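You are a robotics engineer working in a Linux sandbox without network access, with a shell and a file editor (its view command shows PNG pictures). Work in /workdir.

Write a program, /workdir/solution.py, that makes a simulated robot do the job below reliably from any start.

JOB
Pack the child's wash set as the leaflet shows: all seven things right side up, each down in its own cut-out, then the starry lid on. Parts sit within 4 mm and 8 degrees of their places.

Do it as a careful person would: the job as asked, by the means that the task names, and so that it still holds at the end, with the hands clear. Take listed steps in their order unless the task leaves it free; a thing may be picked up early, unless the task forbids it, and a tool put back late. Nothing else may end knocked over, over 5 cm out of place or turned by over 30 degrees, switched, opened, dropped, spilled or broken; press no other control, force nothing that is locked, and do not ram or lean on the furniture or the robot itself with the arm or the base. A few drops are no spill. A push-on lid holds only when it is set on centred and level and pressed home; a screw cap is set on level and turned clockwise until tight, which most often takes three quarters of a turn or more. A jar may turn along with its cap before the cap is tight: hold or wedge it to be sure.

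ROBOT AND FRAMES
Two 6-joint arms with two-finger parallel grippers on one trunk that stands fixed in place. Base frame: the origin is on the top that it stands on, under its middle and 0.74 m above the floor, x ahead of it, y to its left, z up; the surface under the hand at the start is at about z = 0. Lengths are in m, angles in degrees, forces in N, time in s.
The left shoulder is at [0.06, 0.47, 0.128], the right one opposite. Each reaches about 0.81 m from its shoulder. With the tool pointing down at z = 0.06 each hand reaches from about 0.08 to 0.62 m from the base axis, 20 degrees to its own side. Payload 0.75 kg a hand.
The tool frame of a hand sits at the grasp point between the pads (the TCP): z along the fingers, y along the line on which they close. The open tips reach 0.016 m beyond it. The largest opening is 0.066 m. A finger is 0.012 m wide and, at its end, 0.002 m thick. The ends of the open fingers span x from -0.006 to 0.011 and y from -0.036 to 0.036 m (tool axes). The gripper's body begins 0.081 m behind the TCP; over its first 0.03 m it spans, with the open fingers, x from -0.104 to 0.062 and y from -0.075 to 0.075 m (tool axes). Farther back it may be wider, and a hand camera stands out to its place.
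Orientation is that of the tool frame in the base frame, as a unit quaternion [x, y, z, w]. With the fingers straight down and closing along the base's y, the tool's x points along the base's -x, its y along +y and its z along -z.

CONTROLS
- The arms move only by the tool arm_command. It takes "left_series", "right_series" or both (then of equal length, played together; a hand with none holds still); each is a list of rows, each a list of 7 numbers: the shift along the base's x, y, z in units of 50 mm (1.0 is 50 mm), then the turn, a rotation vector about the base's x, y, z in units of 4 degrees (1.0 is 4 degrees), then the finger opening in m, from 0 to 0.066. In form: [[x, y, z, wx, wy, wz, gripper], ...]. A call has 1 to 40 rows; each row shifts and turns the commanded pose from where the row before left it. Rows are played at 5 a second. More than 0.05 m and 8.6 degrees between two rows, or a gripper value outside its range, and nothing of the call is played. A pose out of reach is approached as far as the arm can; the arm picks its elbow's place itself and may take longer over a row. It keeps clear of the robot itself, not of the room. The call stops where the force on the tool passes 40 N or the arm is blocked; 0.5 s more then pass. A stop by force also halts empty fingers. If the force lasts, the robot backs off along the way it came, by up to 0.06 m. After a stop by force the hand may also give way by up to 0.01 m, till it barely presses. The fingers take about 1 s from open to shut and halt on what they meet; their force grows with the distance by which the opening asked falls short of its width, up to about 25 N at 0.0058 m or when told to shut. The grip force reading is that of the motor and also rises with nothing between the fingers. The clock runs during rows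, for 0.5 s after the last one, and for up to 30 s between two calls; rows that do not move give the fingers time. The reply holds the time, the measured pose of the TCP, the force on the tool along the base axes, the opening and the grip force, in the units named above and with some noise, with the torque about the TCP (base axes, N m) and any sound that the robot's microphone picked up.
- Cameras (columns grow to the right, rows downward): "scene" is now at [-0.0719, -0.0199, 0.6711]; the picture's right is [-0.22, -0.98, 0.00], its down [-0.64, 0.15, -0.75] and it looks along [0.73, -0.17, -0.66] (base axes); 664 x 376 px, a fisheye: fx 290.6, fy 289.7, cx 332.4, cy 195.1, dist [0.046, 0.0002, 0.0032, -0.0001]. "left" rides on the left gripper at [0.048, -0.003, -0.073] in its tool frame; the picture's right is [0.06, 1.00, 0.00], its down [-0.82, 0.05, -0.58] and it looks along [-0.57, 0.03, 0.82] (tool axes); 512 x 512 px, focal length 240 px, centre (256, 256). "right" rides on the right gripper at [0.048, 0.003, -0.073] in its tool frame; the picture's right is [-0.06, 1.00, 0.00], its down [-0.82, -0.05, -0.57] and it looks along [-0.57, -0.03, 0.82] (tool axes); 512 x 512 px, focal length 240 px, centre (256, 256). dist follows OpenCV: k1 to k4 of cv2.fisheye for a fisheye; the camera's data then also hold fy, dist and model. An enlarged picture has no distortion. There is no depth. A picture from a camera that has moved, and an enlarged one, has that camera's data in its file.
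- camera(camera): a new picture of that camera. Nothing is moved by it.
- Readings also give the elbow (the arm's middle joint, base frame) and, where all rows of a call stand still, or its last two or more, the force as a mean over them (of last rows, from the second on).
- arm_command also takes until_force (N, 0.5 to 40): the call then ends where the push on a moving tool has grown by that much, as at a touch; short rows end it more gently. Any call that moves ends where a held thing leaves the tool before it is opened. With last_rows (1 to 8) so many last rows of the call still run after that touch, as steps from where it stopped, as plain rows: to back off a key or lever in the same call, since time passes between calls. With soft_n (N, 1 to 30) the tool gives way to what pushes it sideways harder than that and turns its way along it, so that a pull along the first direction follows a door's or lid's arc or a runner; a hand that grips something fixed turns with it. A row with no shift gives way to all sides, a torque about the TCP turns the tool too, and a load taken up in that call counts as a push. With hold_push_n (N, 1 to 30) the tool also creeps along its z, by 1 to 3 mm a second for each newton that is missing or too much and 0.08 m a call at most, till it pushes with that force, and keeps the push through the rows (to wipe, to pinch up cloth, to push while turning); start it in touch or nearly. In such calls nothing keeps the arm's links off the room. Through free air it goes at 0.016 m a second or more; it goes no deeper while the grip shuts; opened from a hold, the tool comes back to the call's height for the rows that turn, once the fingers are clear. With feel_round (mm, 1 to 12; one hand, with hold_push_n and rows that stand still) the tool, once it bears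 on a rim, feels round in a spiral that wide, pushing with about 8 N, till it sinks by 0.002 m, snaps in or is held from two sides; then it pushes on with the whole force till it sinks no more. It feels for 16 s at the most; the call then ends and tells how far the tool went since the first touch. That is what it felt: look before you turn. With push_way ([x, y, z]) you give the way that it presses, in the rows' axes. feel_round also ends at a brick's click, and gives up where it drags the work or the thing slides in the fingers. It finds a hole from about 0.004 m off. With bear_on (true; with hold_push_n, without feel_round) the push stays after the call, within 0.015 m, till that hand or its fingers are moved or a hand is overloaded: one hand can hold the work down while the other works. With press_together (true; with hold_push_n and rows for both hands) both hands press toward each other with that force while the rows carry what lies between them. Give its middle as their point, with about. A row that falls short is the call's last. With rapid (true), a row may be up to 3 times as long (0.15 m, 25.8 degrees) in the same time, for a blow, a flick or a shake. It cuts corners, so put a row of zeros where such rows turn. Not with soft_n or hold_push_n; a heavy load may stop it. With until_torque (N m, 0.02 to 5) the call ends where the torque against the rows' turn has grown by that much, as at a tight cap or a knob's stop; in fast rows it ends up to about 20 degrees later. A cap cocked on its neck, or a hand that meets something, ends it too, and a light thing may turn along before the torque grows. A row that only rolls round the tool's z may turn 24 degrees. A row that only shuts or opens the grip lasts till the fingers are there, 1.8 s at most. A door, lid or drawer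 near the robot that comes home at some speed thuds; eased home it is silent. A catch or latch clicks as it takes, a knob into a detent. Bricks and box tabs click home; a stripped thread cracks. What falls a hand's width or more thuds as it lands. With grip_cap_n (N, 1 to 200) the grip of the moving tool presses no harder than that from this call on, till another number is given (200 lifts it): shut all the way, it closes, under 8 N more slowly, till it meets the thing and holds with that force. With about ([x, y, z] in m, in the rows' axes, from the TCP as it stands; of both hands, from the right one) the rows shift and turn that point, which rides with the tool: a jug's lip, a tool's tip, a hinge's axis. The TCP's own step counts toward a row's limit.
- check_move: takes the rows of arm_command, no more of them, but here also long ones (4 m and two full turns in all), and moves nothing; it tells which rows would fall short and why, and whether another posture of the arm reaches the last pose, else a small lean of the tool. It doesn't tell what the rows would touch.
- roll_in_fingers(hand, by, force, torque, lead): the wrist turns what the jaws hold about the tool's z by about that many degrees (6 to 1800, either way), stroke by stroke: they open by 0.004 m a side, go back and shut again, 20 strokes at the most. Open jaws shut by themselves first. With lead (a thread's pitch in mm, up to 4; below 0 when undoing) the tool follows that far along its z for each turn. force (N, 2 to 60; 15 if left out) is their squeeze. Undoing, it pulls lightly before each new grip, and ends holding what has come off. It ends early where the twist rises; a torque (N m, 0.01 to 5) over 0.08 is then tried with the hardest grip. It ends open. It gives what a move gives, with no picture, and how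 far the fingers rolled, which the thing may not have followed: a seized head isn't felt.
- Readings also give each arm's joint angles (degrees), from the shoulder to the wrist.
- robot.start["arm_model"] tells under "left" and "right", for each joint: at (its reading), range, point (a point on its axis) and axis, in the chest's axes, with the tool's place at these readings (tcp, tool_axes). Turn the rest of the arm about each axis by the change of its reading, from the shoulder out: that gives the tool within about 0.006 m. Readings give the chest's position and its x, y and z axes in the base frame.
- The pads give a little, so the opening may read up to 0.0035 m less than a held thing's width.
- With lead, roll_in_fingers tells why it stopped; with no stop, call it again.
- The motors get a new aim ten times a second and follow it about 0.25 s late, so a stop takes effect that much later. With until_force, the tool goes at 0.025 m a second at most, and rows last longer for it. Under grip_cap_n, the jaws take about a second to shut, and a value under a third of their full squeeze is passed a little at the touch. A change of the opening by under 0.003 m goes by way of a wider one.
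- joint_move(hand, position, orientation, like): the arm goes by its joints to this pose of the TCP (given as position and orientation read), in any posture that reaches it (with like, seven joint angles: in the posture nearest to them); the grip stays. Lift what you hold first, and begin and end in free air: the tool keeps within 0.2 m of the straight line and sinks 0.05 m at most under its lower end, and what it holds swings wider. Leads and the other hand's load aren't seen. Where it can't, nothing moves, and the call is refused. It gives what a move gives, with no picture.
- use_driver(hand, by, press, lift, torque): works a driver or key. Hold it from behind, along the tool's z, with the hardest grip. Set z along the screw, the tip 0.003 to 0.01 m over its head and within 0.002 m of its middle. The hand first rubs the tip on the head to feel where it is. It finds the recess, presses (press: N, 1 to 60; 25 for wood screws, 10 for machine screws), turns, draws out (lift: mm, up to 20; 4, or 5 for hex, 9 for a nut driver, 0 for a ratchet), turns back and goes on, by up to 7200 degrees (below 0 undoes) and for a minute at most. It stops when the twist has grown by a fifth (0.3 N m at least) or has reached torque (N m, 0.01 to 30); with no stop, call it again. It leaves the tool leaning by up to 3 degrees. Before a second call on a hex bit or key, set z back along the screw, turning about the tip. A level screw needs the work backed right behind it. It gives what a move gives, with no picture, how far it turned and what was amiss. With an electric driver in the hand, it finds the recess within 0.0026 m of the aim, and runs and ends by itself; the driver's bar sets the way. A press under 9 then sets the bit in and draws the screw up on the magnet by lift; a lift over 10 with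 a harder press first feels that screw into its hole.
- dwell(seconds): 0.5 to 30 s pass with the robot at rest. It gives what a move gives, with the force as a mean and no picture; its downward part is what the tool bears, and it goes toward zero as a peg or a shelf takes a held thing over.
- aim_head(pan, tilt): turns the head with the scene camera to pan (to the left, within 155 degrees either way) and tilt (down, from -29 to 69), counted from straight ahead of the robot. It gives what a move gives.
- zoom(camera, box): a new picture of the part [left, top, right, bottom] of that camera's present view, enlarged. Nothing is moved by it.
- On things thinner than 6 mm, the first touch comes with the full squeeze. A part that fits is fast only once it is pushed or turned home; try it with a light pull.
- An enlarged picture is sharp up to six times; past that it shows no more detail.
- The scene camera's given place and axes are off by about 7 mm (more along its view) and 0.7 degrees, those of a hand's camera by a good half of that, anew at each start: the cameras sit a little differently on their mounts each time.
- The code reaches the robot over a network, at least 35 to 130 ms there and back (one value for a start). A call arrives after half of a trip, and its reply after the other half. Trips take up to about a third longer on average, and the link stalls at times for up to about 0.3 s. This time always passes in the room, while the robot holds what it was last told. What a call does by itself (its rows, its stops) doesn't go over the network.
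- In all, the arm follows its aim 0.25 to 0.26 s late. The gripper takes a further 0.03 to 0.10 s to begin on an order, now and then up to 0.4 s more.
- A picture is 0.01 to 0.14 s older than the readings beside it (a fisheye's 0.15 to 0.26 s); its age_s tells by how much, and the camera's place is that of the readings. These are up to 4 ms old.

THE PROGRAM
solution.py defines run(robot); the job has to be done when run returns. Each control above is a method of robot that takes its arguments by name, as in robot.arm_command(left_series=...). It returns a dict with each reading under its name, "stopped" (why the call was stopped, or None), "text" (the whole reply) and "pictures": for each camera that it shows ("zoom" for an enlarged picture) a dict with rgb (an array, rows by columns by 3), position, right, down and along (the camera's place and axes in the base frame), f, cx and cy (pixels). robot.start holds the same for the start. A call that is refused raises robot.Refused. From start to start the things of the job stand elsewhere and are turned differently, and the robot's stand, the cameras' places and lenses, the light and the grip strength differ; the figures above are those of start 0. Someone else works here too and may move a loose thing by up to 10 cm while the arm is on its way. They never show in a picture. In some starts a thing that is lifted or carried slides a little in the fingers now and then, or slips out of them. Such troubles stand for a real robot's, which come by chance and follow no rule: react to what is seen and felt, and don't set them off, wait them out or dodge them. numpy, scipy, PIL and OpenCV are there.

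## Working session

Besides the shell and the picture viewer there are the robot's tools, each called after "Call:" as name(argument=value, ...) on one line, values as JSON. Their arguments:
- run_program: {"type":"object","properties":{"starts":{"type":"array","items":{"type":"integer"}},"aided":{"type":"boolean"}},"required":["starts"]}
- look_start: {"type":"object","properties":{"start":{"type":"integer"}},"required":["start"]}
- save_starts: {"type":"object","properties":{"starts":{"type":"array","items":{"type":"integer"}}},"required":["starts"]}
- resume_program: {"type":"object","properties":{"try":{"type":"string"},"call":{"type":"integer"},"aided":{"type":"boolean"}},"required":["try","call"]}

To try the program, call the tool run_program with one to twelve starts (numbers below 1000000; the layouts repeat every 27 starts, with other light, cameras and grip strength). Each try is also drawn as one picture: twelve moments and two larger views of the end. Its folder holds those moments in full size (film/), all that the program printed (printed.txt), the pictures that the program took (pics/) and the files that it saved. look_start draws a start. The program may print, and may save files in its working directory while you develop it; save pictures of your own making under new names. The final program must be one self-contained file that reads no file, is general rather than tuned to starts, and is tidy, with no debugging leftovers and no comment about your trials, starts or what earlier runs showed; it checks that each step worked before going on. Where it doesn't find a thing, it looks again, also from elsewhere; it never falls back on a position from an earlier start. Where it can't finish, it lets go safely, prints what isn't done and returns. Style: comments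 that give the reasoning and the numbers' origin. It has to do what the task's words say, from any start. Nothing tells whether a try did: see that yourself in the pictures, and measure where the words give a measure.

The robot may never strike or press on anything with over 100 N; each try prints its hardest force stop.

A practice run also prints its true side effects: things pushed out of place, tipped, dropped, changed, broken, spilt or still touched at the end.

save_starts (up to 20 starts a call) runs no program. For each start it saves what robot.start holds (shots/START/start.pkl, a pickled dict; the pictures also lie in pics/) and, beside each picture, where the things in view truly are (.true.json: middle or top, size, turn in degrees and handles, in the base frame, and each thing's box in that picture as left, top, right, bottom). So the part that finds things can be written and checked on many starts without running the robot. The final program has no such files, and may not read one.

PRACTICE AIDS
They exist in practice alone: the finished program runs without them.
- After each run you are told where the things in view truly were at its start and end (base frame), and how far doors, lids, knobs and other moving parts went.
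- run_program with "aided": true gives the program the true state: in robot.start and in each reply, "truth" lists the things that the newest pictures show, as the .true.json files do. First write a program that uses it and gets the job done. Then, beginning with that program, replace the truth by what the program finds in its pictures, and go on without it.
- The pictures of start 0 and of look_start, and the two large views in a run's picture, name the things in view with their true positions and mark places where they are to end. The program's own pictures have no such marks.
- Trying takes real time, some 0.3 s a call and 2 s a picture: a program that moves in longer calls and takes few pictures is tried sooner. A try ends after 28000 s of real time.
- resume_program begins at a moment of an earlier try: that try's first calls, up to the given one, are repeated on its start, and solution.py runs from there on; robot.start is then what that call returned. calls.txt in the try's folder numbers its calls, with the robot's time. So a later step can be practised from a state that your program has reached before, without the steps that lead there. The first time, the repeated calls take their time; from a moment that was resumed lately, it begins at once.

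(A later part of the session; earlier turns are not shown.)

```bash
cd /workdir && cat src/40_arm.py
```

```text
# --------------------------------------------------------------------------------------
# An arm with its gripper and camera
# --------------------------------------------------------------------------------------

# Links as robot.start['arm_model'] has them; the upper arm has a kink of 60 mm.
UPPER_ARM, KINK = np.hypot(60, 300), np.degrees(np.arctan2(60, 300))
FOREARM, HAND = 300.0, 199.8
WIDEST = 66.0


def tool_pose(place, yaw, lean=0.0):
    """Fingers down, their tips leaning toward yaw; the camera is on the side away from yaw."""
    return pose(place, 0, 180 - lean, yaw)


def drawn_back(T, height):
    """A tool pose moved upward by a height, as steeply as can be along the pads' faces."""
    way = UP - T[:3, 1] * T[2, 1]
    return shifted(T, way * height / max(way[2], 0.3))


def joint_frames(side, q):
    """The frames at the shoulder, at the elbow, at the wrist and of the tool."""
    shoulder = pose((60, 470 * side, 128), 0, q[1], -side * q[0])
    elbow = shoulder @ pose((60, 0, 300), 0, q[2])
    wrist = elbow @ pose((0, 0, FOREARM), 0, q[4], -side * q[3])
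    return shoulder, elbow, wrist, wrist @ pose((0, 0, HAND), rz=-side * q[5])


def joints_for(side, T):
    """The joint angles for a tool pose, elbow up. For one that is too far, the elbow is straight."""
    x, y, z = T[:3, 3] - HAND * T[:3, 2] - [60, 470 * side, 128]
    cosine = (x * x + y * y + z * z - UPPER_ARM ** 2 - FOREARM ** 2) / (2 * UPPER_ARM * FOREARM)
    cosine = np.clip(cosine, -1, 1)
    bend = np.arccos(cosine)
    raised = np.arctan2(np.hypot(x, y), z) - np.arctan2(FOREARM * np.sin(bend), UPPER_ARM + FOREARM * cosine)
    azimuth, raised, bend = np.degrees([np.arctan2(y, x), raised, bend])
    M = pose(ry=raised + bend, rz=azimuth)[:3, :3].T @ T[:3, :3]
    twist, pitch, roll = np.degrees([np.arctan2(M[1, 2], M[0, 2]), np.arccos(np.clip(M[2, 2], -1, 1)),
                                     np.arctan2(M[2, 1], -M[2, 0])])
    return np.array([-side * azimuth, raised - KINK, bend + KINK, -side * twist, pitch, -side * roll])


def in_range(q, last):
    """Whether the elbow and the wrist keep off their ends, or at least get no nearer to them."""
    return q[2] > min(18, last[2] - 0.1) and q[4] < max(124, last[4] + 0.1) and abs(q[5]) < max(174, abs(last[5]) + 0.1)


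@lru_cache(64)
def gripper_points(opening):
    """The fingers and, filling out the span given for the body, a cross of three blocks."""
    fingers = Fingers(opening)
    sections = [fingers.section(back, side) for side in (-1, 1)
                for back in (0, 6, 12, 18, 24, 28, 32, 36, 42, 52, 66)]
    rail, camera, bracket = rectangle(52, 150, 2), rectangle(24, 28, 52), rectangle(46, 48, -81)
    blocks = [at_height(outline, z) for outline, heights in
              ((rail, (-81, -108)), (camera, (-64, -88)), (bracket, (-92, -138))) for z in heights]
    return np.vstack(sections + blocks + [[section[1:3].mean(0) for section in sections],
                                          flat_border(rail, -81, 35)[0]])


class Arm:
    """Poses given to it and told by it are true ones, as far as its cameras have shown them.

    Its joints sag and stick: each moves only while its command leads it by a certain angle.
    The usual leads are added to every path, and what free moves still miss is learned.
    """

    STILL = np.array([0.015, 0.015, 0.025, 0.05, 0.05, 0.08])   # what the readings resolve

    def __init__(self, robot, hand):
        self.robot, self.hand, self.side = robot, hand, 1 if hand == 'left' else -1
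        self.shoulder = np.array([60, 470 * self.side, 128.0])
        self.turn, self.shift = np.eye(3), np.zeros(3)      # from read poses to true ones
        self.ready, self.gain, self.bias = False, None, np.zeros(6)
        self.take_readings(robot.start)
        self.command, self.in_step, self.asked = self.joints, False, WIDEST
        self.mount = inverse(self.read) @ camera_pose(robot.start['pictures'][hand])
        self.held, self.hold = None, None       # a thing, and its pose in the tool frame

    def take_readings(self, reply):
        self.read = pose(1000 * np.array(reply[self.hand + '_position']))
        self.read[:3, :3] = Rotation.from_quat(reply[self.hand + '_orientation']).as_matrix()
        self.opening = 1000 * reply[self.hand + '_opening']
        self.posture = list(reply[self.hand + '_joint angles'])
        CLOCK[0] = reply['time_s']; self.force = reply[self.hand + '_ft_force']  #DBG

    @property
    def joints(self):
        """From the pose, which is read more finely than the joints are."""
        return joints_for(self.side, self.read)

    @property
    def tool(self):
        return self.as_true(self.read)

    @property
    def load(self):
        """The held thing's pose."""
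        return self.tool @ self.hold

    def as_true(self, T):
        T = shifted(T, self.shift)
        T[:3, :3] = self.turn @ T[:3, :3]
        return T

    def as_read(self, T):
        T = shifted(T, -self.shift)
        T[:3, :3] = self.turn.T @ T[:3, :3]
        return T

    def solve(self, T):
        return joints_for(self.side, self.as_read(T))

    def correct(self, read, true):
        """The readings are off by a few degrees and mm, and by much the same in all postures."""
        self.turn, self.shift = true[:3, :3] @ read[:3, :3].T, (true - read)[:3, 3]
        self.ready = True

    def rows(self, commands):
        rows, last = [], joint_frames(self.side, self.command)[3]
        for q in commands:
            T = joint_frames(self.side, q)[3]
            step = np.r_[(T - last)[:3, 3], to_step(T @ inverse(last))[3:]]
            parts = int(max(np.linalg.norm(step[:3]) / 48, np.linalg.norm(step[3:]) / 8.4)) + 1
            rows += [(step / parts / [50, 50, 50, 4, 4, 4]).tolist() + [self.asked / 1000]] * parts
            last = T
        return rows

    def play(self, commands):
        rows = self.rows(commands)
        for first in range(0, len(rows), 40):
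            reply = self.robot.arm_command(**{self.hand + '_series': rows[first:first + 40]})
            self.take_readings(reply)
            if reply['stopped']:
                self.command, self.in_step = self.joints, False
                raise Setback(f"the {self.hand} arm was stopped: {reply['stopped']}")
        self.command = commands[-1]

    def lead(self, q, way):
        """By how much each joint's command must lead it. The shoulder's load grows with the reach."""
        reach = np.linalg.norm(joint_frames(self.side, q)[2][:2, 3] - self.shoulder[:2])
        sag = np.array([0, 0.15 - reach / 350, -0.5, 0, 0, 0])
        friction = np.array([0.3, 0.25 + reach / 1000, 0.38, 0.18, 0.25, 0.3])
        return sag + self.bias + way * friction

    def follow(self, path, free=True):
        """Goes through joint angles, a row for each. free: nothing will be touched."""
        start = self.joints
        at, way, commands = start, np.zeros(6), []
        for q in path:
            moves = abs(q - at) > self.STILL
            way = np.where(moves, np.sign(q - at), way)
            if not commands:            # take up the slack first, so that all joints set off together
                commands.append(at + self.lead(at, way))
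            at = np.where(moves, q, at)
            commands.append(at + self.lead(at, way))
        self.play(commands + commands[-1:])     # a still row, so that the reply finds it at rest
        MOVES.append((CLOCK[0], self.hand, start, np.array(path), commands[-1], self.joints, self.bias.copy(), self.bias.copy(), way, free, self.force))  #DBG
        if free and abs(at - self.joints).max() > 3:        # a free move misses by under 2 degrees
            raise Setback(f'the {self.hand} arm is held back')
        if free:    # most of one move's miss is chance, so a third of it is learned
            stuck = abs(self.joints - start) < self.STILL
            self.bias = np.clip(self.bias + np.clip((at - self.joints) / 3 + 0.06 * way * stuck, -0.4, 0.4), -1.5, 1.5)

    def line_to(self, goal, step):
        """Joint angles along the straight line to a nearby pose, so many mm apart, or None."""
        start = self.tool
        move = np.r_[(goal - start)[:3, 3], to_step(goal @ inverse(start))[3:]]
        count = int(max(np.linalg.norm(move[:3]) / step, np.linalg.norm(move[3:]) / 4)) + 1
        path = []
        for part in np.arange(1, count + 1) / count:
            T = shifted(start, part * move[:3])
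            T[:3, :3] = from_step(part * move)[:3, :3] @ start[:3, :3]
            path.append(self.solve(T))
        within = all(in_range(q, self.joints) and abs(q[5] - self.joints[5]) < 90 for q in path)
        return path if within else None

    def straight(self, goal, step=15.0, free=True):
        path = self.line_to(goal, step)
        if path is None:
            raise Setback(f'the {self.hand} arm is at the end of its reach')
        self.follow(path, free)

    def rise(self, by):
        """Upward; an arm that is stretched out too far for that swings up from its shoulder."""
        if by > 3:
            swing = np.degrees(by / np.linalg.norm((self.tool[:3, 3] - self.shoulder)[:2]))
            path = self.line_to(shifted(self.tool, by * UP) if self.held else drawn_back(self.tool, by), 15)
            self.follow(path or [self.joints - [0, swing * n / 4, 0, 0, 0, 0] for n in range(1, 5)], free=False)

    def offset(self, T):
        """From the read pose to another: the shift of the load or the tips, and the turn."""
        point = self.hold[:3, 3] if self.held else Fingers.TIP
        return np.r_[apply(T, point) - apply(self.read, point), yaw_of(T @ inverse(self.read))]

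    def nudge(self, goal, free=True):
        """A move of a few mm that leaves the tilt to itself.

        The two joints that tilt the hand move only in jerks of half a degree, 2 mm at the tips.
        """
        start, used = self.joints, np.eye(6)[[0, 1, 2, 5]]
        slopes = np.array([self.offset(joint_frames(self.side, start + 0.1 * joint)[3]) / 0.1 for joint in used])
        wanted = self.offset(self.as_read(goal))
        move = np.linalg.solve(slopes.T, wanted) @ used
        count = int(np.linalg.norm(wanted[:3]) / 4) + 1
        self.follow([start + move * (n + 1) / count for n in range(count)], free)

    def settle(self, goal, within=0.7):
        """Goes to a nearby pose, and nudges while the readings say that it isn't there.

        Every move ends about 1 mm off by chance, so a near miss is left alone.
        """
        if np.linalg.norm((goal - self.tool)[:3, 3]) > 9 or tilt_of(goal @ inverse(self.tool)) > 0.9:
            self.straight(goal)
        for _ in range(4):
            miss = self.offset(self.as_read(goal))
            note('   settle', miss)  #DBG
            if np.linalg.norm(miss * [1, 1, 0.35, 1]) < within:
                break
            self.nudge(goal)

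    def resume(self):
        """At the start and after a stop the commanded pose isn't known; a joint move sets it."""
        raised = self.joints - [0, 0.7, 0, 0, 0, 0]
        T = joint_frames(self.side, raised)[3]
        with suppress(self.robot.Refused):      # the pose as read is near enough for getting clear
            reply = self.robot.joint_move(hand=self.hand, position=(T[:3, 3] / 1000).tolist(), like=self.posture,
                                          orientation=Rotation.from_matrix(T[:3, :3]).as_quat().tolist())
            self.take_readings(reply)
            self.command, self.in_step = raised, not reply['stopped']

    def grip(self, opening):
        self.asked = float(np.clip(opening, 0, WIDEST))
        self.play([self.command] * 2)

    def look(self, points=None):
        """A picture from the hand, enlarged round these points, with the fingers masked."""
        if points is None:
            data = self.robot.camera(camera=self.hand)['pictures'][self.hand]
        else:
            lens = self.robot.start['pictures'][self.hand]
            local = apply(inverse(self.tool @ self.mount), points)
            pixels = local[:, :2] / np.maximum(local[:, 2:], 20) * lens['f'] + [lens['cx'], lens['cy']]
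            box = square_about(pixels, 200, lens['rgb'].shape[1::-1])
            data = self.robot.zoom(camera=self.hand, box=box)['pictures']['zoom']
        if self.gain is None:
            self.gain = white_balance(data['rgb'])
        picture = Picture(data, self.tool @ self.mount, self.gain)
        fingers = Fingers(self.opening)
        for side in (-1, 1):
            wedge = np.vstack([fingers.section(0, side), fingers.section(70, side)])
            carriage = np.vstack([at_height(rectangle(42, 70, -9, side * (self.opening / 2 + 45)), z) for z in (-22, -75)])
            picture.hidden |= picture.cover(apply(self.tool, wedge), 5) | picture.cover(apply(self.tool, carriage))
        return picture

    def mask(self, picture, load=True):
        """What the gripper, its load and the forearm hide in another camera's picture."""
        _, elbow, wrist, _ = joint_frames(self.side, self.joints)
        cube = np.vstack([at_height(rectangle(90, 90), z) for z in (-45, 45)])
        elbow, wrist = elbow[:3, 3] + cube, wrist[:3, 3] + cube
        return (picture.cover(apply(self.tool, gripper_points(self.opening)), 5)
                | picture.mask([(self.held, self.load)] if self.held and load else [], 12)
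                | picture.cover(np.vstack([elbow, wrist]))
                | picture.cover(np.vstack([wrist, apply(self.tool, cube - [0, 0, 130])])))

    def find_fingertips(self):
        """The camera sits some mm off its given place; the fingertips show where it is."""
        self.grip(40)
        fingers = Fingers(self.opening)
        picture = self.look(apply(self.tool, at_height(rectangle(70, 80), 10)))
        picture.hidden[:] = 0
        found = fit(fingers, picture, self.tool, [4, 4, 4, 0.4, 0.4, 0.4], (50, 30, 15, 10, 6, 4))
        note('fingers', self.hand, found.share, to_step(inverse(self.tool) @ found.place), self.gain)  #DBG
        if found.share < 0.6:
            raise Setback(f"the {self.hand} hand's camera doesn't show its fingertips")
        self.mount = inverse(found.place) @ picture.place
```

```bash
cd /workdir && cat src/50_plan.py
```

```text
# --------------------------------------------------------------------------------------
# Keeping clear, and choosing grasps
# --------------------------------------------------------------------------------------

CLEAR = 66.0        # height for carrying: 18 mm over the box's rim, the highest thing near
LEANS = (0, 8, 16, 24, 30, 36, -8, -16, -24)


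class Obstacles:
    """Upright or tilted blocks, each grown by a margin for what isn't known about it."""

    def __init__(self, table, without=None, box_open=False):
        blocks = []

        def add(place, corners, margin):
            low, high = np.min(corners, 0), np.max(corners, 0)
            blocks.append((inverse(place @ pose((low + high) / 2)), (high - low) / 2, margin))

        base = np.eye(4)
        add(base, [(-500, -900, -100), (1200, 900, 0)], 3)                  # the table's top
        add(base, [(0, 0, 0), (0, 0, 700)], 45)                             # the head's pole
        add(base, [(-20, -20, -50), (20, 20, -20)], 60)                     # and its foot
        for y in (-470, 470):                                               # the arms' bases
            add(base, [(-15, y - 75, 0), (135, y + 75, 25)], 35)
            add(base, [(60, y, 0), (60, y, 130)], 80)
        # Walls stand 20 mm or more beyond the table; to its right is another, full of things.
        left, far, right = (table.edges.get(name) or usual
                            for name, usual in (('left', 560), ('far', 780), ('right', 580)))
        add(base, [(-500, left + 20, 0), (1200, left + 300, 900)], 12)
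        add(base, [(far + 20, -900, 0), (far + 300, 900, 900)], 12)
        add(base, [(150, -right - 300, 0), (1200, -right - 20, 280)], 10)
        if table.leaflet is not None:
            add(table.leaflet @ pose(ry=27), [(0, -210, 0), (100, 210, 297)], 12)
        if box_open:        # its walls are made thick, so that a finger can't come out beyond them
            for x, y in ((1, 0), (-1, 0), (0, 1), (0, -1)):
                wall = rectangle(*((20, 235) if x else (300, 20)), 140 * x, 107.5 * y)
                add(table.box_place, np.vstack([at_height(wall, 0), at_height(wall, Box.RIM)]), 0)
            loose = table.contents(table.box_place)
        else:
            loose = [(table.box, table.box_place)] if table.box_place is not None else []
        for shape, place in loose + list(table.places.items()):
            if shape is not without:
                for solid in shape.solids:
                    add(place, solid.corners, 2)
        frames, self.halves, self.margins = (np.array(column) for column in zip(*blocks))
        self.axes, self.origins = frames[:, :3, :3].reshape(-1, 3).T, frames[:, :3, 3].ravel()

    def distances(self, points):
        """From each point to each block; negative inside."""
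        beyond = abs(points @ self.axes + self.origins).reshape(len(points), -1, 3) - self.halves
        outside = np.maximum(beyond, 0)
        deepest = np.maximum(np.maximum(beyond[..., 0], beyond[..., 1]), beyond[..., 2])
        return np.sqrt(np.einsum('ijk,ijk->ij', outside, outside)) + np.minimum(deepest, 0) - self.margins

    def hand_gap(self, T, body):
        """The least gap to the gripper's points (body, in the tool frame)."""
        return self.distances(apply(T, body)).min()

    def link_gap(self, arm, q):
        """The least gap to the links. The upper arm leans far back when the hand is near its base.

        There the robot also holds its gripper off, by up to 110 mm from the first axis.
        """
        shoulder, elbow, wrist, tool = joint_frames(arm.side, q)
        gap = self.distances(np.vstack([apply(shoulder, [(0, 0, 290)]), apply(tool, [(0, 0, -150)]),
                                        np.linspace(elbow[:3, 3], wrist[:3, 3], 6)])).min() - 40
        if q[2] < 130:
            return gap
        from_shoulder = np.maximum(apply(tool, gripper_points(WIDEST)) - arm.shoulder, [-np.inf, -np.inf, 0])
        return min(gap, np.linalg.norm(from_shoulder, axis=1).min() - 114)

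    def gap(self, arm, q, body):
        return min(self.hand_gap(arm.as_true(joint_frames(arm.side, q)[3]), body), self.link_gap(arm, q))


def outline_points(thing, z=0.0):
    """The corners of a rectangle round a thing, then points along its sides."""
    low, high = thing.corners.min(0), thing.corners.max(0)
    outline = rectangle(*thing.size[:2], *(low + high)[:2] / 2)
    return np.vstack([at_height(outline, z), flat_border(outline, z, 30)[0]])


def grasp_of(thing, yaw, lean, roll=0):
    """The tool's pose in the thing's frame: leaning along the thing, and rolled across it.

    The camera sees 65 mm behind the fingers, so a longer thing is held nearer to that end.
    """
    back = max(thing.size[0] / 2 - 58, 0) if thing is not LID else 0
    tips = (-back, 0, thing.grip_z + 0.087 * abs(lean) + 0.15 * abs(roll))
    return (pose((thing.grip_x, 0, 0), rz=yaw) @ pose(tips, rx=roll) @ tool_pose((0, 0, 0), 0, lean)
            @ pose(-Fingers.TIP))


def rough_grasps(thing, place, rolls):
    """Grasps from above on whichever faces are nearly upright: (cost, grasp, width).

    A rolled one rolls the thing as it closes, provided that its higher finger gets past the edge.
    """
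    up = place[2, :3]
    level = np.degrees(np.arctan2(up[1], up[0])) + np.arange(0, 180, 30) if thing.turns == ROUND else [0]
    sides = [(pose(rz=yaw)[:3, 1], thing.width) for yaw in level] + [(UP, thing.size[2])]
    shifts = (0, -0.25, 0.25) if thing.size[0] > 90 else (0,)
    for (across, width), sign, shift in product(sides, (1, -1), shifts):
        if abs(across @ up) < 0.57:         # within 35 degrees of level
            frame = pose((thing.grip_x + shift * thing.size[0], 0, (thing.size[2] if across[2] else thing.top) / 2))
            down = unit(across * (across @ up) - up)
            frame[:3, :3] = np.c_[np.cross(sign * across, down), sign * across, down]
            height = np.ptp(thing.solids[0].corners @ down)
            for roll, lean, depth in product(rolls, (0, 15, -15, 30, -30, 45, -45), (2, -1, -4)):
                edge = (width * np.sin(np.radians(abs(roll))) - height * np.cos(np.radians(roll))) / 2
                if depth > edge + 2.5:
                    yield (2 * abs(shift) + (2 - depth) / 12 + abs(roll) / 10,
                           frame @ pose(rx=roll) @ pose(ry=lean) @ pose(depth * UP - Fingers.TIP), width)


def squared(thing, hold, width):
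    """A hold as it is once the pads have turned and centred the thing by the faces that they meet."""
    line = hold[1, :3]      # along which they close, in the thing's frame
    faces = UP if abs(line[2]) > 0.7 else [thing.turns == ROUND or thing is LID, 1, 0]
    axis = np.cross(hold[:3, :3] @ unit(line * faces), [0, 1, 0])
    turn = rotation(unit(axis) * np.degrees(np.arcsin(np.linalg.norm(axis))))
    hold = pose(Fingers.TIP) @ turn @ pose(-Fingers.TIP) @ hold
    return shifted(hold, [0, -apply(hold, UP * width / 2)[1], 0])


def releases(thing, grasp, width):
    """Poses over the origin in which a grasped thing may be let go: (cost, pose).

    Each quarter turn that it then still lacks costs two more moves. The tool can lean by some
    50 degrees; beyond that, the thing is left on an edge from which it tips the rest of the way.
    """
    lies = [(0, pose())]
    if thing is not LID:
        lies += [(8, pose(rx=90)), (8, pose(rx=-90)), (16, pose(rx=180))]
    if thing.size[0] < 120:     # on end, unless it would stand on a bow or a cap
        lies += [(8, pose(ry=pitch)) for pitch in ((-90, 90) if thing.turns > 1 else (-90,))]
    spin = pose(rz=90 - yaw_of(grasp @ pose(rz=90))) if thing.turns == ROUND else pose()
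    for (cost, lie), most in product(lies, (56, 45)):
        tool = lie @ spin @ grasp
        excess = max(lean_of(tool) - most, 0)
        tipped = rotation(excess * unit(np.cross(UP, tool[:3, 2]))) @ lie
        weights = abs(tipped[2, :3]) / thing.size       # a block falls on the face with the largest
        face = abs(lie[2, :3]).argmax()
        sure = weights[face] > 1.33 * np.delete(weights, face).max() and tipped[2, face] * lie[2, face] > 0
        place = tipped @ spin @ pose(-thing.middle)
        floor = min(lowest(thing, place), apply(place @ grasp, gripper_points(width + 10))[:, 2].min() - 2)
        fall = lowest(thing, lie @ spin @ pose(-thing.middle)) - floor
        if sure and fall < 20 and (excess or most == 56):
            yield cost + fall / 3 + excess / 20, shifted(place, -floor * UP)


def headroom(thing, place, T):
    """How far the tips must rise from a grasp to be level with the thing's top."""
    return apply(place, thing.corners)[:, 2].max() - apply(T, Fingers.TIP)[2]


def hover_over(thing, place, grasp):
    """Where the tool has a thing at carrying height, or is well clear of it with empty fingers."""
    T = place @ grasp
    return drawn_back(T, max(CLEAR - lowest(thing, place), headroom(thing, place, T) + 25))


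def comfortable(q, slack=0):
    """Within the joints' ranges, with some degrees to spare for corrections. The elbow is straight at 11."""
    return (36 - 2 * slack < q[2] < 170 and q[1] < 66 + slack
            and 15 - slack < q[4] < 119 + slack and abs(q[5]) < 167 + slack)


def strain(arm, thing, place, grasp, openings, obstacles, slack=0):
    """How awkward a grasp is at a place: about 0 to 3, or infinite. Also the best of the openings.

    The openings come widest first; each narrower one leaves less room for error.
    """
    T, best = place @ grasp, (np.inf, None)
    q = arm.solve(T)
    if not comfortable(q, slack):
        return best
    above = arm.solve(hover_over(thing, place, grasp))
    if not comfortable(above, slack) or abs(q[5] - above[5]) > 90:
        return best
    elbow = max(55 - min(q[2], above[2]), q[2] - 145, 0)
    posture = (lean_of(T) / 33) ** 2 + (elbow / 15) ** 2 + (q[5] / 400) ** 2
    way = [T] + [drawn_back(T, height) for height in (15, 35) if abs(T[2, 1]) > 0.3]     # where that is aslant
    links = min(obstacles.link_gap(arm, q), obstacles.link_gap(arm, above))
    for opening, cost in zip(openings, posture + np.array([0, 0.4, 1.5])):
        if cost < best[0] and links > -4 - slack:
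            gap = min(links, *(obstacles.hand_gap(at, gripper_points(opening)) for at in way))
            if gap > -4 - slack and cost + 1.2 * np.exp(-gap / 2.5) < best[0]:
                best = cost + 1.2 * np.exp(-gap / 2.5), opening
    return best


class Move:
    """One pick and put: the arm, its grasp, the width there, the opening, and the thing's pose to be."""

    def __init__(self, cost, arm=None, grasp=None, width=None, opening=None, goal=None):
        self.cost, self.arm, self.grasp, self.goal = cost, arm, grasp, goal
        self.width, self.opening, self.final = width, opening, False


class Planner:
    """Finds the easiest way to get a thing from where it lies to its place in the box.

    failures: (arm, tool pose) of picks that came to nothing; ones like them count as harder.
    """

    DETOUR = 1.5        # the cost of setting a thing down on the way

    def __init__(self, table, arms, thing, failures=()):
        self.arms, self.thing, self.failures = arms, thing, failures
        self.start, self.home = table.places[thing], table.box_place @ HOMES[thing]
        self.outside = Obstacles(table, thing)
        self.inside = Obstacles(table, thing, box_open=thing is not LID)
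        self.around_start = self.inside if table.over_box(apply(self.start, thing.middle)) else self.outside
        self.yaws = range(0, 360, 360 // ROUND if thing.turns == ROUND or thing is LID else 180)
        self.known = {}

    def pick_cost(self, arm, place, grasp, slack=0):
        """The cost of a pick, and the opening for it."""
        span = LID.width if self.thing is LID else np.ptp(self.thing.corners @ grasp[:3, 1])
        openings = [min(round(span) + room, WIDEST) for room in (18, 8, 4)]
        if place is not self.start:
            return strain(arm, self.thing, place, grasp, openings, self.outside)
        cost, opening = strain(arm, self.thing, place, grasp, openings, self.around_start, slack)
        return cost + sum(arm is other and np.linalg.norm(to_step(inverse(T) @ place @ grasp)[3:]) < 20
                          for other, T in self.failures), opening

    def put_cost(self, arm, place, grasp, opening=None):
        return strain(arm, self.thing, place, grasp, [opening or self.thing.width + 3],
                      self.inside if place is self.home else self.outside)

    def remembered(self, cost_of, arm, place, yaw, lean, roll):
        key = cost_of, arm, id(place), yaw % 360, lean, roll
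            self.known[key] = cost_of(arm, place, grasp_of(self.thing, yaw, lean, roll))

    def picks(self, start, rolls, limit):
        """The grasps that suit an upright thing and cost less than a limit."""
        for arm, lean, yaw, roll in product(self.arms, LEANS, self.yaws, rolls):
            if 2 * (lean / 33) ** 2 < limit:
                cost, opening = self.remembered(self.pick_cost, arm, start, yaw, lean, roll)
                cost += abs(roll) / 10 + 0.1 * (lean < 0)
                if cost < limit:
                    yield cost, arm, yaw, lean, roll, opening

    def best(self, start, goal, limit=np.inf):
        """The cheapest single move under a limit."""
        best, thing = Move(limit), self.thing
        # A rolled grasp reaches farther but holds askew; it only serves to fetch a thing nearer.
        rolls = (0, 8, -8, 15, -15) if goal is not self.home and len(self.yaws) == 2 else (0,)
        for pick, arm, yaw, lean, roll, opening in sorted(self.picks(start, rolls, limit), key=lambda p: p[0]):
            for turn in range(0, 360, 360 // thing.turns) if pick < best.cost else ():
                cost = pick + self.remembered(self.put_cost, arm, goal, yaw + turn, lean, 0)[0]
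                if cost < best.cost:
                    best = Move(cost, arm, grasp_of(thing, yaw, lean, roll), thing.width, opening, goal @ pose(rz=turn))
        return best

    @cached_property
    def spots(self):
        """Poses on the table where the thing would have room, with that room."""
        outline = outline_points(self.thing)
        spots = [pose((x, y, 0), rz=yaw) for x in range(100, 540, 40) for y in range(-440, 480, 40)
                 for yaw in range(0, 360 // self.thing.turns, 30)] + [levelled(self.start)]
        rooms = [self.outside.distances(apply(spot, outline))[:, 1:].min() for spot in spots]
        return [(spot, room) for spot, room in zip(spots, rooms) if room > 14 or spot is spots[-1] and room > 0]

    def plan(self):
        move = self.way_home() if tilt_of(self.start) < 30 else Move(np.inf)
        if not move.arm and self.thing is not LID:
            move = self.rescue((0,), 0)
        if not move.arm and self.thing is not LID:
            move = self.rescue((0, 15, -15, 23, -23, 30, -30), 4)
        if not move.arm:
            raise Setback(f'no hand can get at the {self.thing.name} and its place')
        return move

    def way_home(self):
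        """Straight home if that is easy enough, else to a spot from which it will be."""
        best = self.best(self.start, self.home)
        best.final, total = True, best.cost
        if total < self.DETOUR + 1 or not any(self.picks(self.start, (0, 15, -15), np.inf)):
            return best
        between_arms = sorted((spot for spot, _ in self.spots),
                              key=lambda spot: np.linalg.norm((spot[:2, 3] - [260, 0]) * [0.6, 1]))
        for n, spot in enumerate(between_arms[:800]):
            if total < self.DETOUR + 1 or (n > 250 and best.arm):
                break
            onward = self.best(spot, self.home, total - self.DETOUR)
            there = onward.arm and self.best(self.start, spot, total - self.DETOUR - onward.cost)
            if there and there.arm:
                best, total = there, there.cost + onward.cost + self.DETOUR
        return best

    def rescue(self, rolls, slack):
        """Gets a thing that lies badly into the open, and as nearly upright as one move can."""
        thing, options, best = self.thing, [], Move(np.inf)
        for (extra, grasp, width), arm in product(rough_grasps(thing, self.start, rolls), self.arms):
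            cost, opening = self.pick_cost(arm, self.start, grasp, slack)
            if opening:
                held = inverse(squared(thing, inverse(grasp), width))
                least = min((cost for cost, _ in releases(thing, held, width)), default=np.inf)
                options.append((extra + cost + least, held, Move(extra + cost, arm, grasp, width, opening)))
        for least, held, move in sorted(options, key=lambda option: option[0])[:40]:
            if least < best.cost:
                cost, move.goal = self.set_down(move.arm, held, move.width, best.cost - move.cost)
                move.cost += cost
                best = best if move.goal is None else move
        return best

    def set_down(self, arm, grasp, width, limit=np.inf):
        """The cost and the pose in which the grasped thing is best left on the table, if under a limit."""
        goal = None
        spots = sorted(((2 * np.exp(-room / 25) + np.linalg.norm(spot[:2, 3] - [300, 150 * arm.side]) / 300, spot)
                        for spot, room in self.spots), key=lambda spot: spot[0])
        spots = [(cost, spot @ pose(rz=turn)) for cost, spot in spots[:400]
                 for turn in range(0, 360, max(360 // self.thing.turns, 30))][:600]
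        for lie_cost, lie in sorted(releases(self.thing, grasp, width), key=lambda release: release[0]):
            for spot_cost, spot in spots:
                if lie_cost + spot_cost + (lean_of(lie @ grasp) / 33) ** 2 >= limit:
                    break
                place = spot @ shifted(lie, self.thing.middle * [1, 1, 0])
                cost = lie_cost + spot_cost + self.put_cost(arm, place, grasp, width + 10)[0]
                if cost < limit:
                    limit, goal = cost, place
        return limit, goal


def sweep(arm, goal, turn, via, share):
    """Tool poses, a row apart, along an arc about the shoulder, with the load kept level.

    turn: of the tool about the vertical. via: a place on the way, or None, and share: how
    much of the turn is made before it.
    """
    start = arm.tool
    rest = to_step(pose(rz=-turn) @ goal @ inverse(start))[3:]
    stops = [(start[:3, 3], 0)] + ([] if via is None else [(via, share)]) + [(goal[:3, 3], 1)]
    stops = np.array([(np.hypot(x, y), np.arctan2(y, x), z, part)
                      for (x, y, z), part in ((place - arm.shoulder, part) for place, part in stops)])
    poses = []
    for a, b in zip(stops, stops[1:]):
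        length = np.linalg.norm((b - a)[:3] * [1, max(a[0], b[0]), 1])
        count = int(max(length / 30, (b - a)[3] * np.hypot(turn, np.linalg.norm(rest)) / 6.5)) + 1
        for along in np.r_[np.arange(count) + 0.5, count] / count:      # half steps at both ends
            radius, azimuth, z, part = a + (b - a) * along
            T = pose(rz=turn * part) @ rotation(rest * part) @ start
            T[:3, 3] = arm.shoulder + [radius * np.cos(azimuth), radius * np.sin(azimuth), z]
            poses.append(T)
    return poses


def ways(arm, goal):
    """Paths in joint angles: arcs, straight there or by way of open places, then the joints' own line."""
    turn = wrap(yaw_of(goal @ pose(rz=90)) - yaw_of(arm.tool @ pose(rz=90)))
    height = max(arm.tool[2, 3], goal[2, 3])
    vias = [(None, 0)] + [(np.array([x, arm.side * y, z]), share) for z in (height, max(height, 210))
                          for x, y in ((300, 200), (300, 80), (380, 330), (240, 300), (230, 130))
                          for share in (0.5, 0, 1)]
    for (via, share), whole_turn in product(vias, (turn, turn - np.copysign(360, turn))):
        yield map(arm.solve, sweep(arm, goal, whole_turn, via, share))
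    end = arm.solve(goal)
    yield np.linspace(arm.joints, end, int(abs(end - arm.joints).max() / 4) + 2)[1:]


def travel(arm, goal, table):
    """Takes the hand, with what it holds, to a pose in free air by the first clear way."""
    obstacles, body = Obstacles(table, arm.held), gripper_points(max(arm.opening, arm.asked))
    if arm.held:
        body = np.vstack([body] + [apply(arm.hold, outline_points(arm.held, z)) for z in (0, arm.held.top)])
    if not comfortable(arm.solve(goal), 6):
        raise Setback(f'the {arm.hand} arm is at the end of its reach')
    if obstacles.hand_gap(arm.tool, body) < -5:
        arm.rise(40)
    enough = min(8, obstacles.gap(arm, arm.joints, body) - 2, obstacles.gap(arm, arm.solve(goal), body) - 2)
    best, best_gap = None, enough - 8
    for way in ways(arm, goal):
        path, gap = [arm.joints], np.inf
        for q in way:
            smooth = in_range(q, path[-1]) and abs(q - path[-1]).max() < 30
            gap = min(gap, obstacles.gap(arm, q, body)) if smooth else -np.inf
            path.append(q)
            if gap <= best_gap:
                break
        if gap > best_gap:
            best, best_gap = path[1:], gap
        if best_gap >= enough:
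            break
    note('travel', arm.hand, goal[:3, 3], 'gap', best_gap, 'of', enough, 'rows', best and len(best))  #DBG
    if best is None:
        arm.rise(min(40, 250 - arm.tool[2, 3]))     # the next try starts from higher up
        raise Setback(f'the {arm.hand} arm has no clear way')
    arm.follow(best)
```

```bash
cd /workdir && cat src/60_job.py | head -270
```

```text
# --------------------------------------------------------------------------------------
# Handling a thing
# --------------------------------------------------------------------------------------

NEAR = [6, 6, 6, 1.5, 1.5, 5]           # spread of a guess for a thing under the hand
TRACKED = [2, 2, 2, 0.5, 0.5, 0.5]      # and for one just seen, after a small move
GAP = 4.0                               # height over the edge at which a thing is lined up
EMPTY = 8.0                             # fingers that shut farther than this hold nothing


def misfit(thing, place, goal):
    """How far, sideways, the worst corner of a thing's foot is from where it should be."""
    corners = np.zeros((1, 3)) if thing.turns == ROUND else outline_points(thing)[:4]
    return abs(apply(inverse(goal) @ place, corners) - corners)[:, :2].max()


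def foot_heights(thing, place, goal):
    """How far the four corners of a thing's foot are above where they should be."""
    return apply(inverse(goal) @ place, outline_points(thing)[:4])[:, 2]


def nearest_home(thing, place):
    """Of the thing's fitting poses in the box, the one turned most like a pose in the box."""
    turn = 360 / thing.turns
    return HOMES[thing] @ pose(rz=turn * round(yaw_of(place) / turn))


def sight(arm, thing, table):
    """Finds the thing under the hovering hand, provided that nobody has moved it far."""
    expected, astray = table.places[thing], thing in table.astray
    middle = apply(expected, thing.middle)
    picture = arm.look(block_round(thing, expected, 40))
    hidden = None if thing is LID else table.walls_before(picture, middle)
    yaws = [end + by for end in ((0, 180) if thing.turns == 2 else (0,)) for by in (0, -3, 3, -6, 6)]
    found = locate(thing, picture, expected, 32, yaws, ANYHOW if astray else NEAR, hidden, (-6, 0, 6))
    if astray:
        found = found and right_way(thing, picture, found, ANYHOW, hidden, tumbled=True)
        if not found or found.share < 0.75:
            found = best_fit(thing, picture, [found, locate_tumbled(thing, picture, middle, 24, hidden)])
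    note('sight', thing.name, found and (found.score, found.share, found.hits, to_step(inverse(expected) @ found.place)))  #DBG
    if not found:
        raise Setback(f"the {thing.name} isn't where it was")
    return found.place @ pose(rz=-yaw_of(inverse(expected) @ found.place) * (thing.turns == ROUND))


def track(arm, thing, place, table):
    """The thing's pose from a new picture, after a short move of the hand."""
    picture = arm.look(block_round(thing, place, 10))
    hidden = None if thing is LID else table.walls_before(picture, apply(place, thing.middle))
    found = fit(thing, picture, place, [3, 3, 3, 1, 1, 1], (12, 8, 5, 3, 3), hidden)
    if found.share < 0.75:      # the hand may truly have moved otherwise than it reads
        wider = fit(thing, picture, place, [5, 5, 4, 1, 1, 2], (30, 24, 15, 8, 5, 3, 3), hidden)
        found = wider if wider.share > found.share + 0.1 else found
    note('track', thing.name, found.share, found.hits, to_step(inverse(place) @ found.place))  #DBG
    if found.share < 0.4 and thing not in table.astray:
        raise Setback(f'I lost sight of the {thing.name}')
    return found.place if found.share > 0.4 else place


def check_grip(arm):
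    if arm.opening < EMPTY:
        raise Setback(f'the {arm.held.name} slipped out of the fingers')


def find_held(arm, doubt, picture=None):
    """Finds the held thing. It may have slid between the pads, or swung about them.

    doubt: by how many mm it may have done so since it was last seen.
    """
    picture = picture or arm.look(block_round(arm.held, arm.load, 12))
    thing, hold = arm.held, squared(arm.held, arm.hold, arm.opening + 1)
    guess, tips = arm.tool @ hold, inverse(hold) @ pose(Fingers.TIP)
    best = fit(thing, picture, guess, spread_about(tips, [doubt, 0.4, doubt, 0.8, 1.5 * doubt, 0.8]),
               (12, 8, 5, 3, 3))
    for swing, z, x in product((0, -10, 10, -22, 22), (0, 5), (0, -5, 5)):
        if best.share > (0.85 if swing == 0 else 0.75):
            break
        found = fit(thing, picture, guess, spread_about(tips, [8, 0.4, 8, 0.8, 20, 0.8]), (14, 10, 6, 4, 3, 3),
                    start=guess @ tips @ pose((x, 0, z), ry=swing) @ inverse(tips))
        if found.share > best.share + 0.08:
            best = found
    note('held', thing.name, best.share, best.hits, to_step(inverse(guess) @ best.place), arm.opening)  #DBG
    if best.share < 0.35:
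        raise Setback(f"I can't make out the {thing.name} in the fingers")
    arm.hold = inverse(arm.tool) @ best.place


def glance_at_load(arm):
    """Whether the hold is known, after a look. The lid is too large for the hand's camera."""
    try:
        if arm.held is not LID:
            find_held(arm, 4)
        return True
    except Setback:
        return False


def pick(thing, place, move, table):
    """From the hover to just over the thing, then round it, with a fresh look at each height."""
    arm = move.arm
    for height in (headroom(thing, place, place @ move.grasp) + 6, 0):
        arm.settle(drawn_back(place @ move.grasp, height), 1.2)
        place = track(arm, thing, place, table)
    if np.linalg.norm((place @ move.grasp - arm.tool)[:3, 3]) > 1.5:
        arm.settle(place @ move.grasp, 1.0)
    hold = inverse(arm.tool) @ place
    table.astray.add(thing)     # until it is seen to be well put down
    arm.grip(0)
    note('gripped', thing.name, arm.opening, to_step(move.grasp @ hold))  #DBG
    # The pads give by up to 3.5 mm. From top to bottom, a thing isn't as wide everywhere.
    if not -(5 if move.width == thing.width else 16) < arm.opening - move.width < 4:
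        raise Setback(f'the fingers closed to {arm.opening:.0f} mm on the {thing.name}')
    arm.held, arm.hold = thing, squared(thing, hold, arm.opening + 1)
    arm.rise(CLEAR - lowest(thing, table.places[thing]))
    check_grip(arm)
    glance_at_load(arm)


def carry(arm, goal, table):
    """Takes the held thing to carrying height over a goal."""
    travel(arm, shifted(goal, (CLEAR - lowest(arm.held, goal)) * UP) @ inverse(arm.hold), table)
    check_grip(arm)


def let_go(arm, opening):
    """Opens, and draws back till the fingertips are clear of the thing and of the box's rim."""
    top = max(apply(arm.load, arm.held.corners)[:, 2].max(), CLEAR) if arm.held else CLEAR
    arm.held = None
    arm.grip(opening)
    arm.rise(top + 8 - apply(arm.tool, Fingers.TIP)[2])


def put_on_table(arm, goal, table):
    """The table's height under the hand is known to 10 mm or so, so it is felt for.

    The arm is soft, at 0.5 N a mm: a step that falls short presses with 5 N at the most.
    """
    carry(arm, goal, table)
    thing, seen = arm.held, glance_at_load(arm)
    down = goal @ inverse(arm.hold)
    under_gripper = apply(down, gripper_points(arm.opening))[:, 2].min()
    arm.settle(shifted(down, 14 * UP), 2)
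    for height in np.arange(8, max(-17, -under_gripper - 1), -6):
        arm.nudge(shifted(down, height * UP), free=False)
        note('  down', height, arm.load[2, 3] - goal[2, 3] - height)  #DBG
        if arm.load[2, 3] - goal[2, 3] > height + 3.5:
            break
    table.places[thing] = goal
    let_go(arm, arm.opening + 12)
    if seen and tilt_of(goal) < 1:
        table.astray.discard(thing)


def see_box(picture, guess, hidden, table):
    """The box in a hand's picture, where it may be some way from where the readings put it."""
    found = fit(table.box, picture, guess, NEAR, (10, 8, 5, 3, 3), hidden)
    searches = (lambda: fit(table.box, picture, guess, NEAR, (24, 24, 15, 8, 4, 3, 3), hidden),
                lambda: locate(table.box, picture, guess, 30, (-4, -2, 0, 2, 4), NEAR, hidden, (-5, 5), 8))
    for search in searches:     # shading on the walls can pass for an edge, so nearer is likelier
        other = found.share < 0.8 and search()
        if other and other.share > found.share + 0.06:
            found = other
    note('box sight', found.score, found.share, found.hits, to_step(inverse(guess) @ found.place))  #DBG
    if found.share < 0.5:
        raise Setback("the box isn't where it was")
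    return found.place


def see_lid(guess, box_place, table, arms):
    """The poses of the lid and the box. The lid hides the box from the hand, so the head looks."""
    picture = table.head.look(np.vstack([block_round(LID, guess, 15), block_round(table.box, box_place, 15)]))
    for arm in arms:
        picture.hidden |= arm.mask(picture, load=False)
    # Both are teal, so the lid's edge doesn't show where the box lies behind it.
    top = picture.cover(apply(guess, LID.solids[0].corners[4:]), 0)
    beneath = picture.mask([(table.box, box_place)], 3) & (1 - top)
    lid = fit(LID, picture, guess, [6, 6, 6, 2, 2, 2], (12, 8, 5, 3, 3), beneath)
    if lid.share < 0.6:
        lid = locate(LID, picture, guess, 30, range(-9, 10, 3), [6, 6, 10, 5, 5, 4], beneath, (-8, 8), 10)
    if not lid:
        raise Setback('I lost sight of the lid')
    box = fit(table.box, picture, box_place, [2, 2, 0.05, 0.02, 0.02, 1], (8, 5, 3, 3),
              picture.mask([(LID, lid.place)], 8))
    note('lid', lid.share, lid.hits, to_step(inverse(guess) @ lid.place), 'box', box.share, box.hits, to_step(inverse(box_place) @ box.place))  #DBG
    if box.misses > 1.5 * box.hits + 15:        # under a lid that is down, next to none of it may show
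        raise Setback("the box isn't where it was")
    return lid.place, box.place if box.share > 0.4 else box_place


class Insertion:
    """Takes the held thing to its place: into its cut-out or, if it is the lid, onto the box.

    The thing and the box are always found in one picture, so that the camera's errors cancel.
    """

    def __init__(self, arm, goal, table):
        self.arm, self.table, self.thing = arm, table, arm.held
        self.box_place, self.home = table.box_place, inverse(table.box_place) @ goal
        self.depth = (Box.RIM if self.thing is LID else Box.INSERT) - self.home[2, 3]

    def goal(self, height=0.0):
        return self.box_place @ self.home @ pose(height * UP)

    def hidden(self, picture):
        return picture.mask([(self.thing, self.arm.load)] + self.table.contents(self.box_place), 5)

    def first_look(self):
        if self.thing is LID:
            self.look()
        else:
            picture = self.arm.look()
            find_held(self.arm, 2, picture)
            self.box_place = see_box(picture, self.box_place, self.hidden(picture), self.table)

    def look(self):
        arm, thing = self.arm, self.thing
        check_grip(arm)
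        if thing is LID:
            place, self.box_place = see_lid(arm.load, self.box_place, self.table, [arm])
            arm.hold = inverse(arm.tool) @ place
            return
        picture = arm.look(np.vstack([block_round(thing, arm.load, 10), block_round(thing, self.goal(), 60)]))
        find_held(arm, 1, picture)
        found = fit(self.table.box, picture, self.box_place, spread_about(self.home, TRACKED),
                    hidden=self.hidden(picture))
        note('box', found.share, found.hits, to_step(inverse(self.goal()) @ found.place @ self.home))  #DBG
        if found.share < 0.35:
            raise Setback('I lost sight of the box')
        self.box_place = found.place

    def tool_for(self, height):
        """The tool pose that has the thing so high over its place.

        A slight tilt does no harm and isn't measured well, so it is left as it is.
        """
        arm = self.arm
        step = to_step(inverse(arm.load) @ self.goal(height))
        step[3:5] *= abs(step[3:5]) > (0.3 if self.thing is LID else 1.2)
        step[5] *= self.thing.turns != ROUND
        return arm.load @ from_step(step) @ inverse(arm.hold)

    def check_hold(self):
        """A thing that has slid in the fingers needs another pose of the arm than was planned."""
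        arm, thing = self.arm, self.thing
        place = self.table.box_place @ self.home
        obstacles = Obstacles(self.table, thing, box_open=thing is not LID)
        if not strain(arm, thing, place, inverse(arm.hold), [thing.width + 3], obstacles, slack=5)[1]:
            raise Setback(f'the {thing.name} has slid too far in the fingers')

    def line_up(self):
        """There is 1.5 mm to spare, and each move scatters by 1 mm; so the demand eases with each."""
        height = self.depth + GAP
        for looks in range(7):
            heights = foot_heights(self.thing, self.arm.load, self.goal(height))
            left = heights.mean()
            note('  lined', misfit(self.thing, self.arm.load, self.goal(height)), to_step(inverse(self.goal(height)) @ self.arm.load))  #DBG
            if (misfit(self.thing, self.arm.load, self.goal(height)) < 0.65 + 0.15 * looks
                    and left < 2.5 and np.ptp(heights) < 5 + looks):
                break
            self.check_hold()
            long_way = left > 15        # such a move ends less exactly, so it is aimed a little high
            self.arm.settle(self.tool_for(height + 3 * long_way), 1.0 if long_way else 0.7)
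            self.look()

    def run(self):
        """Lines the thing up just over its place and lowers it; again, if it catches on the edge."""
        arm, thing = self.arm, self.thing
        carry(arm, self.goal(), self.table)
```

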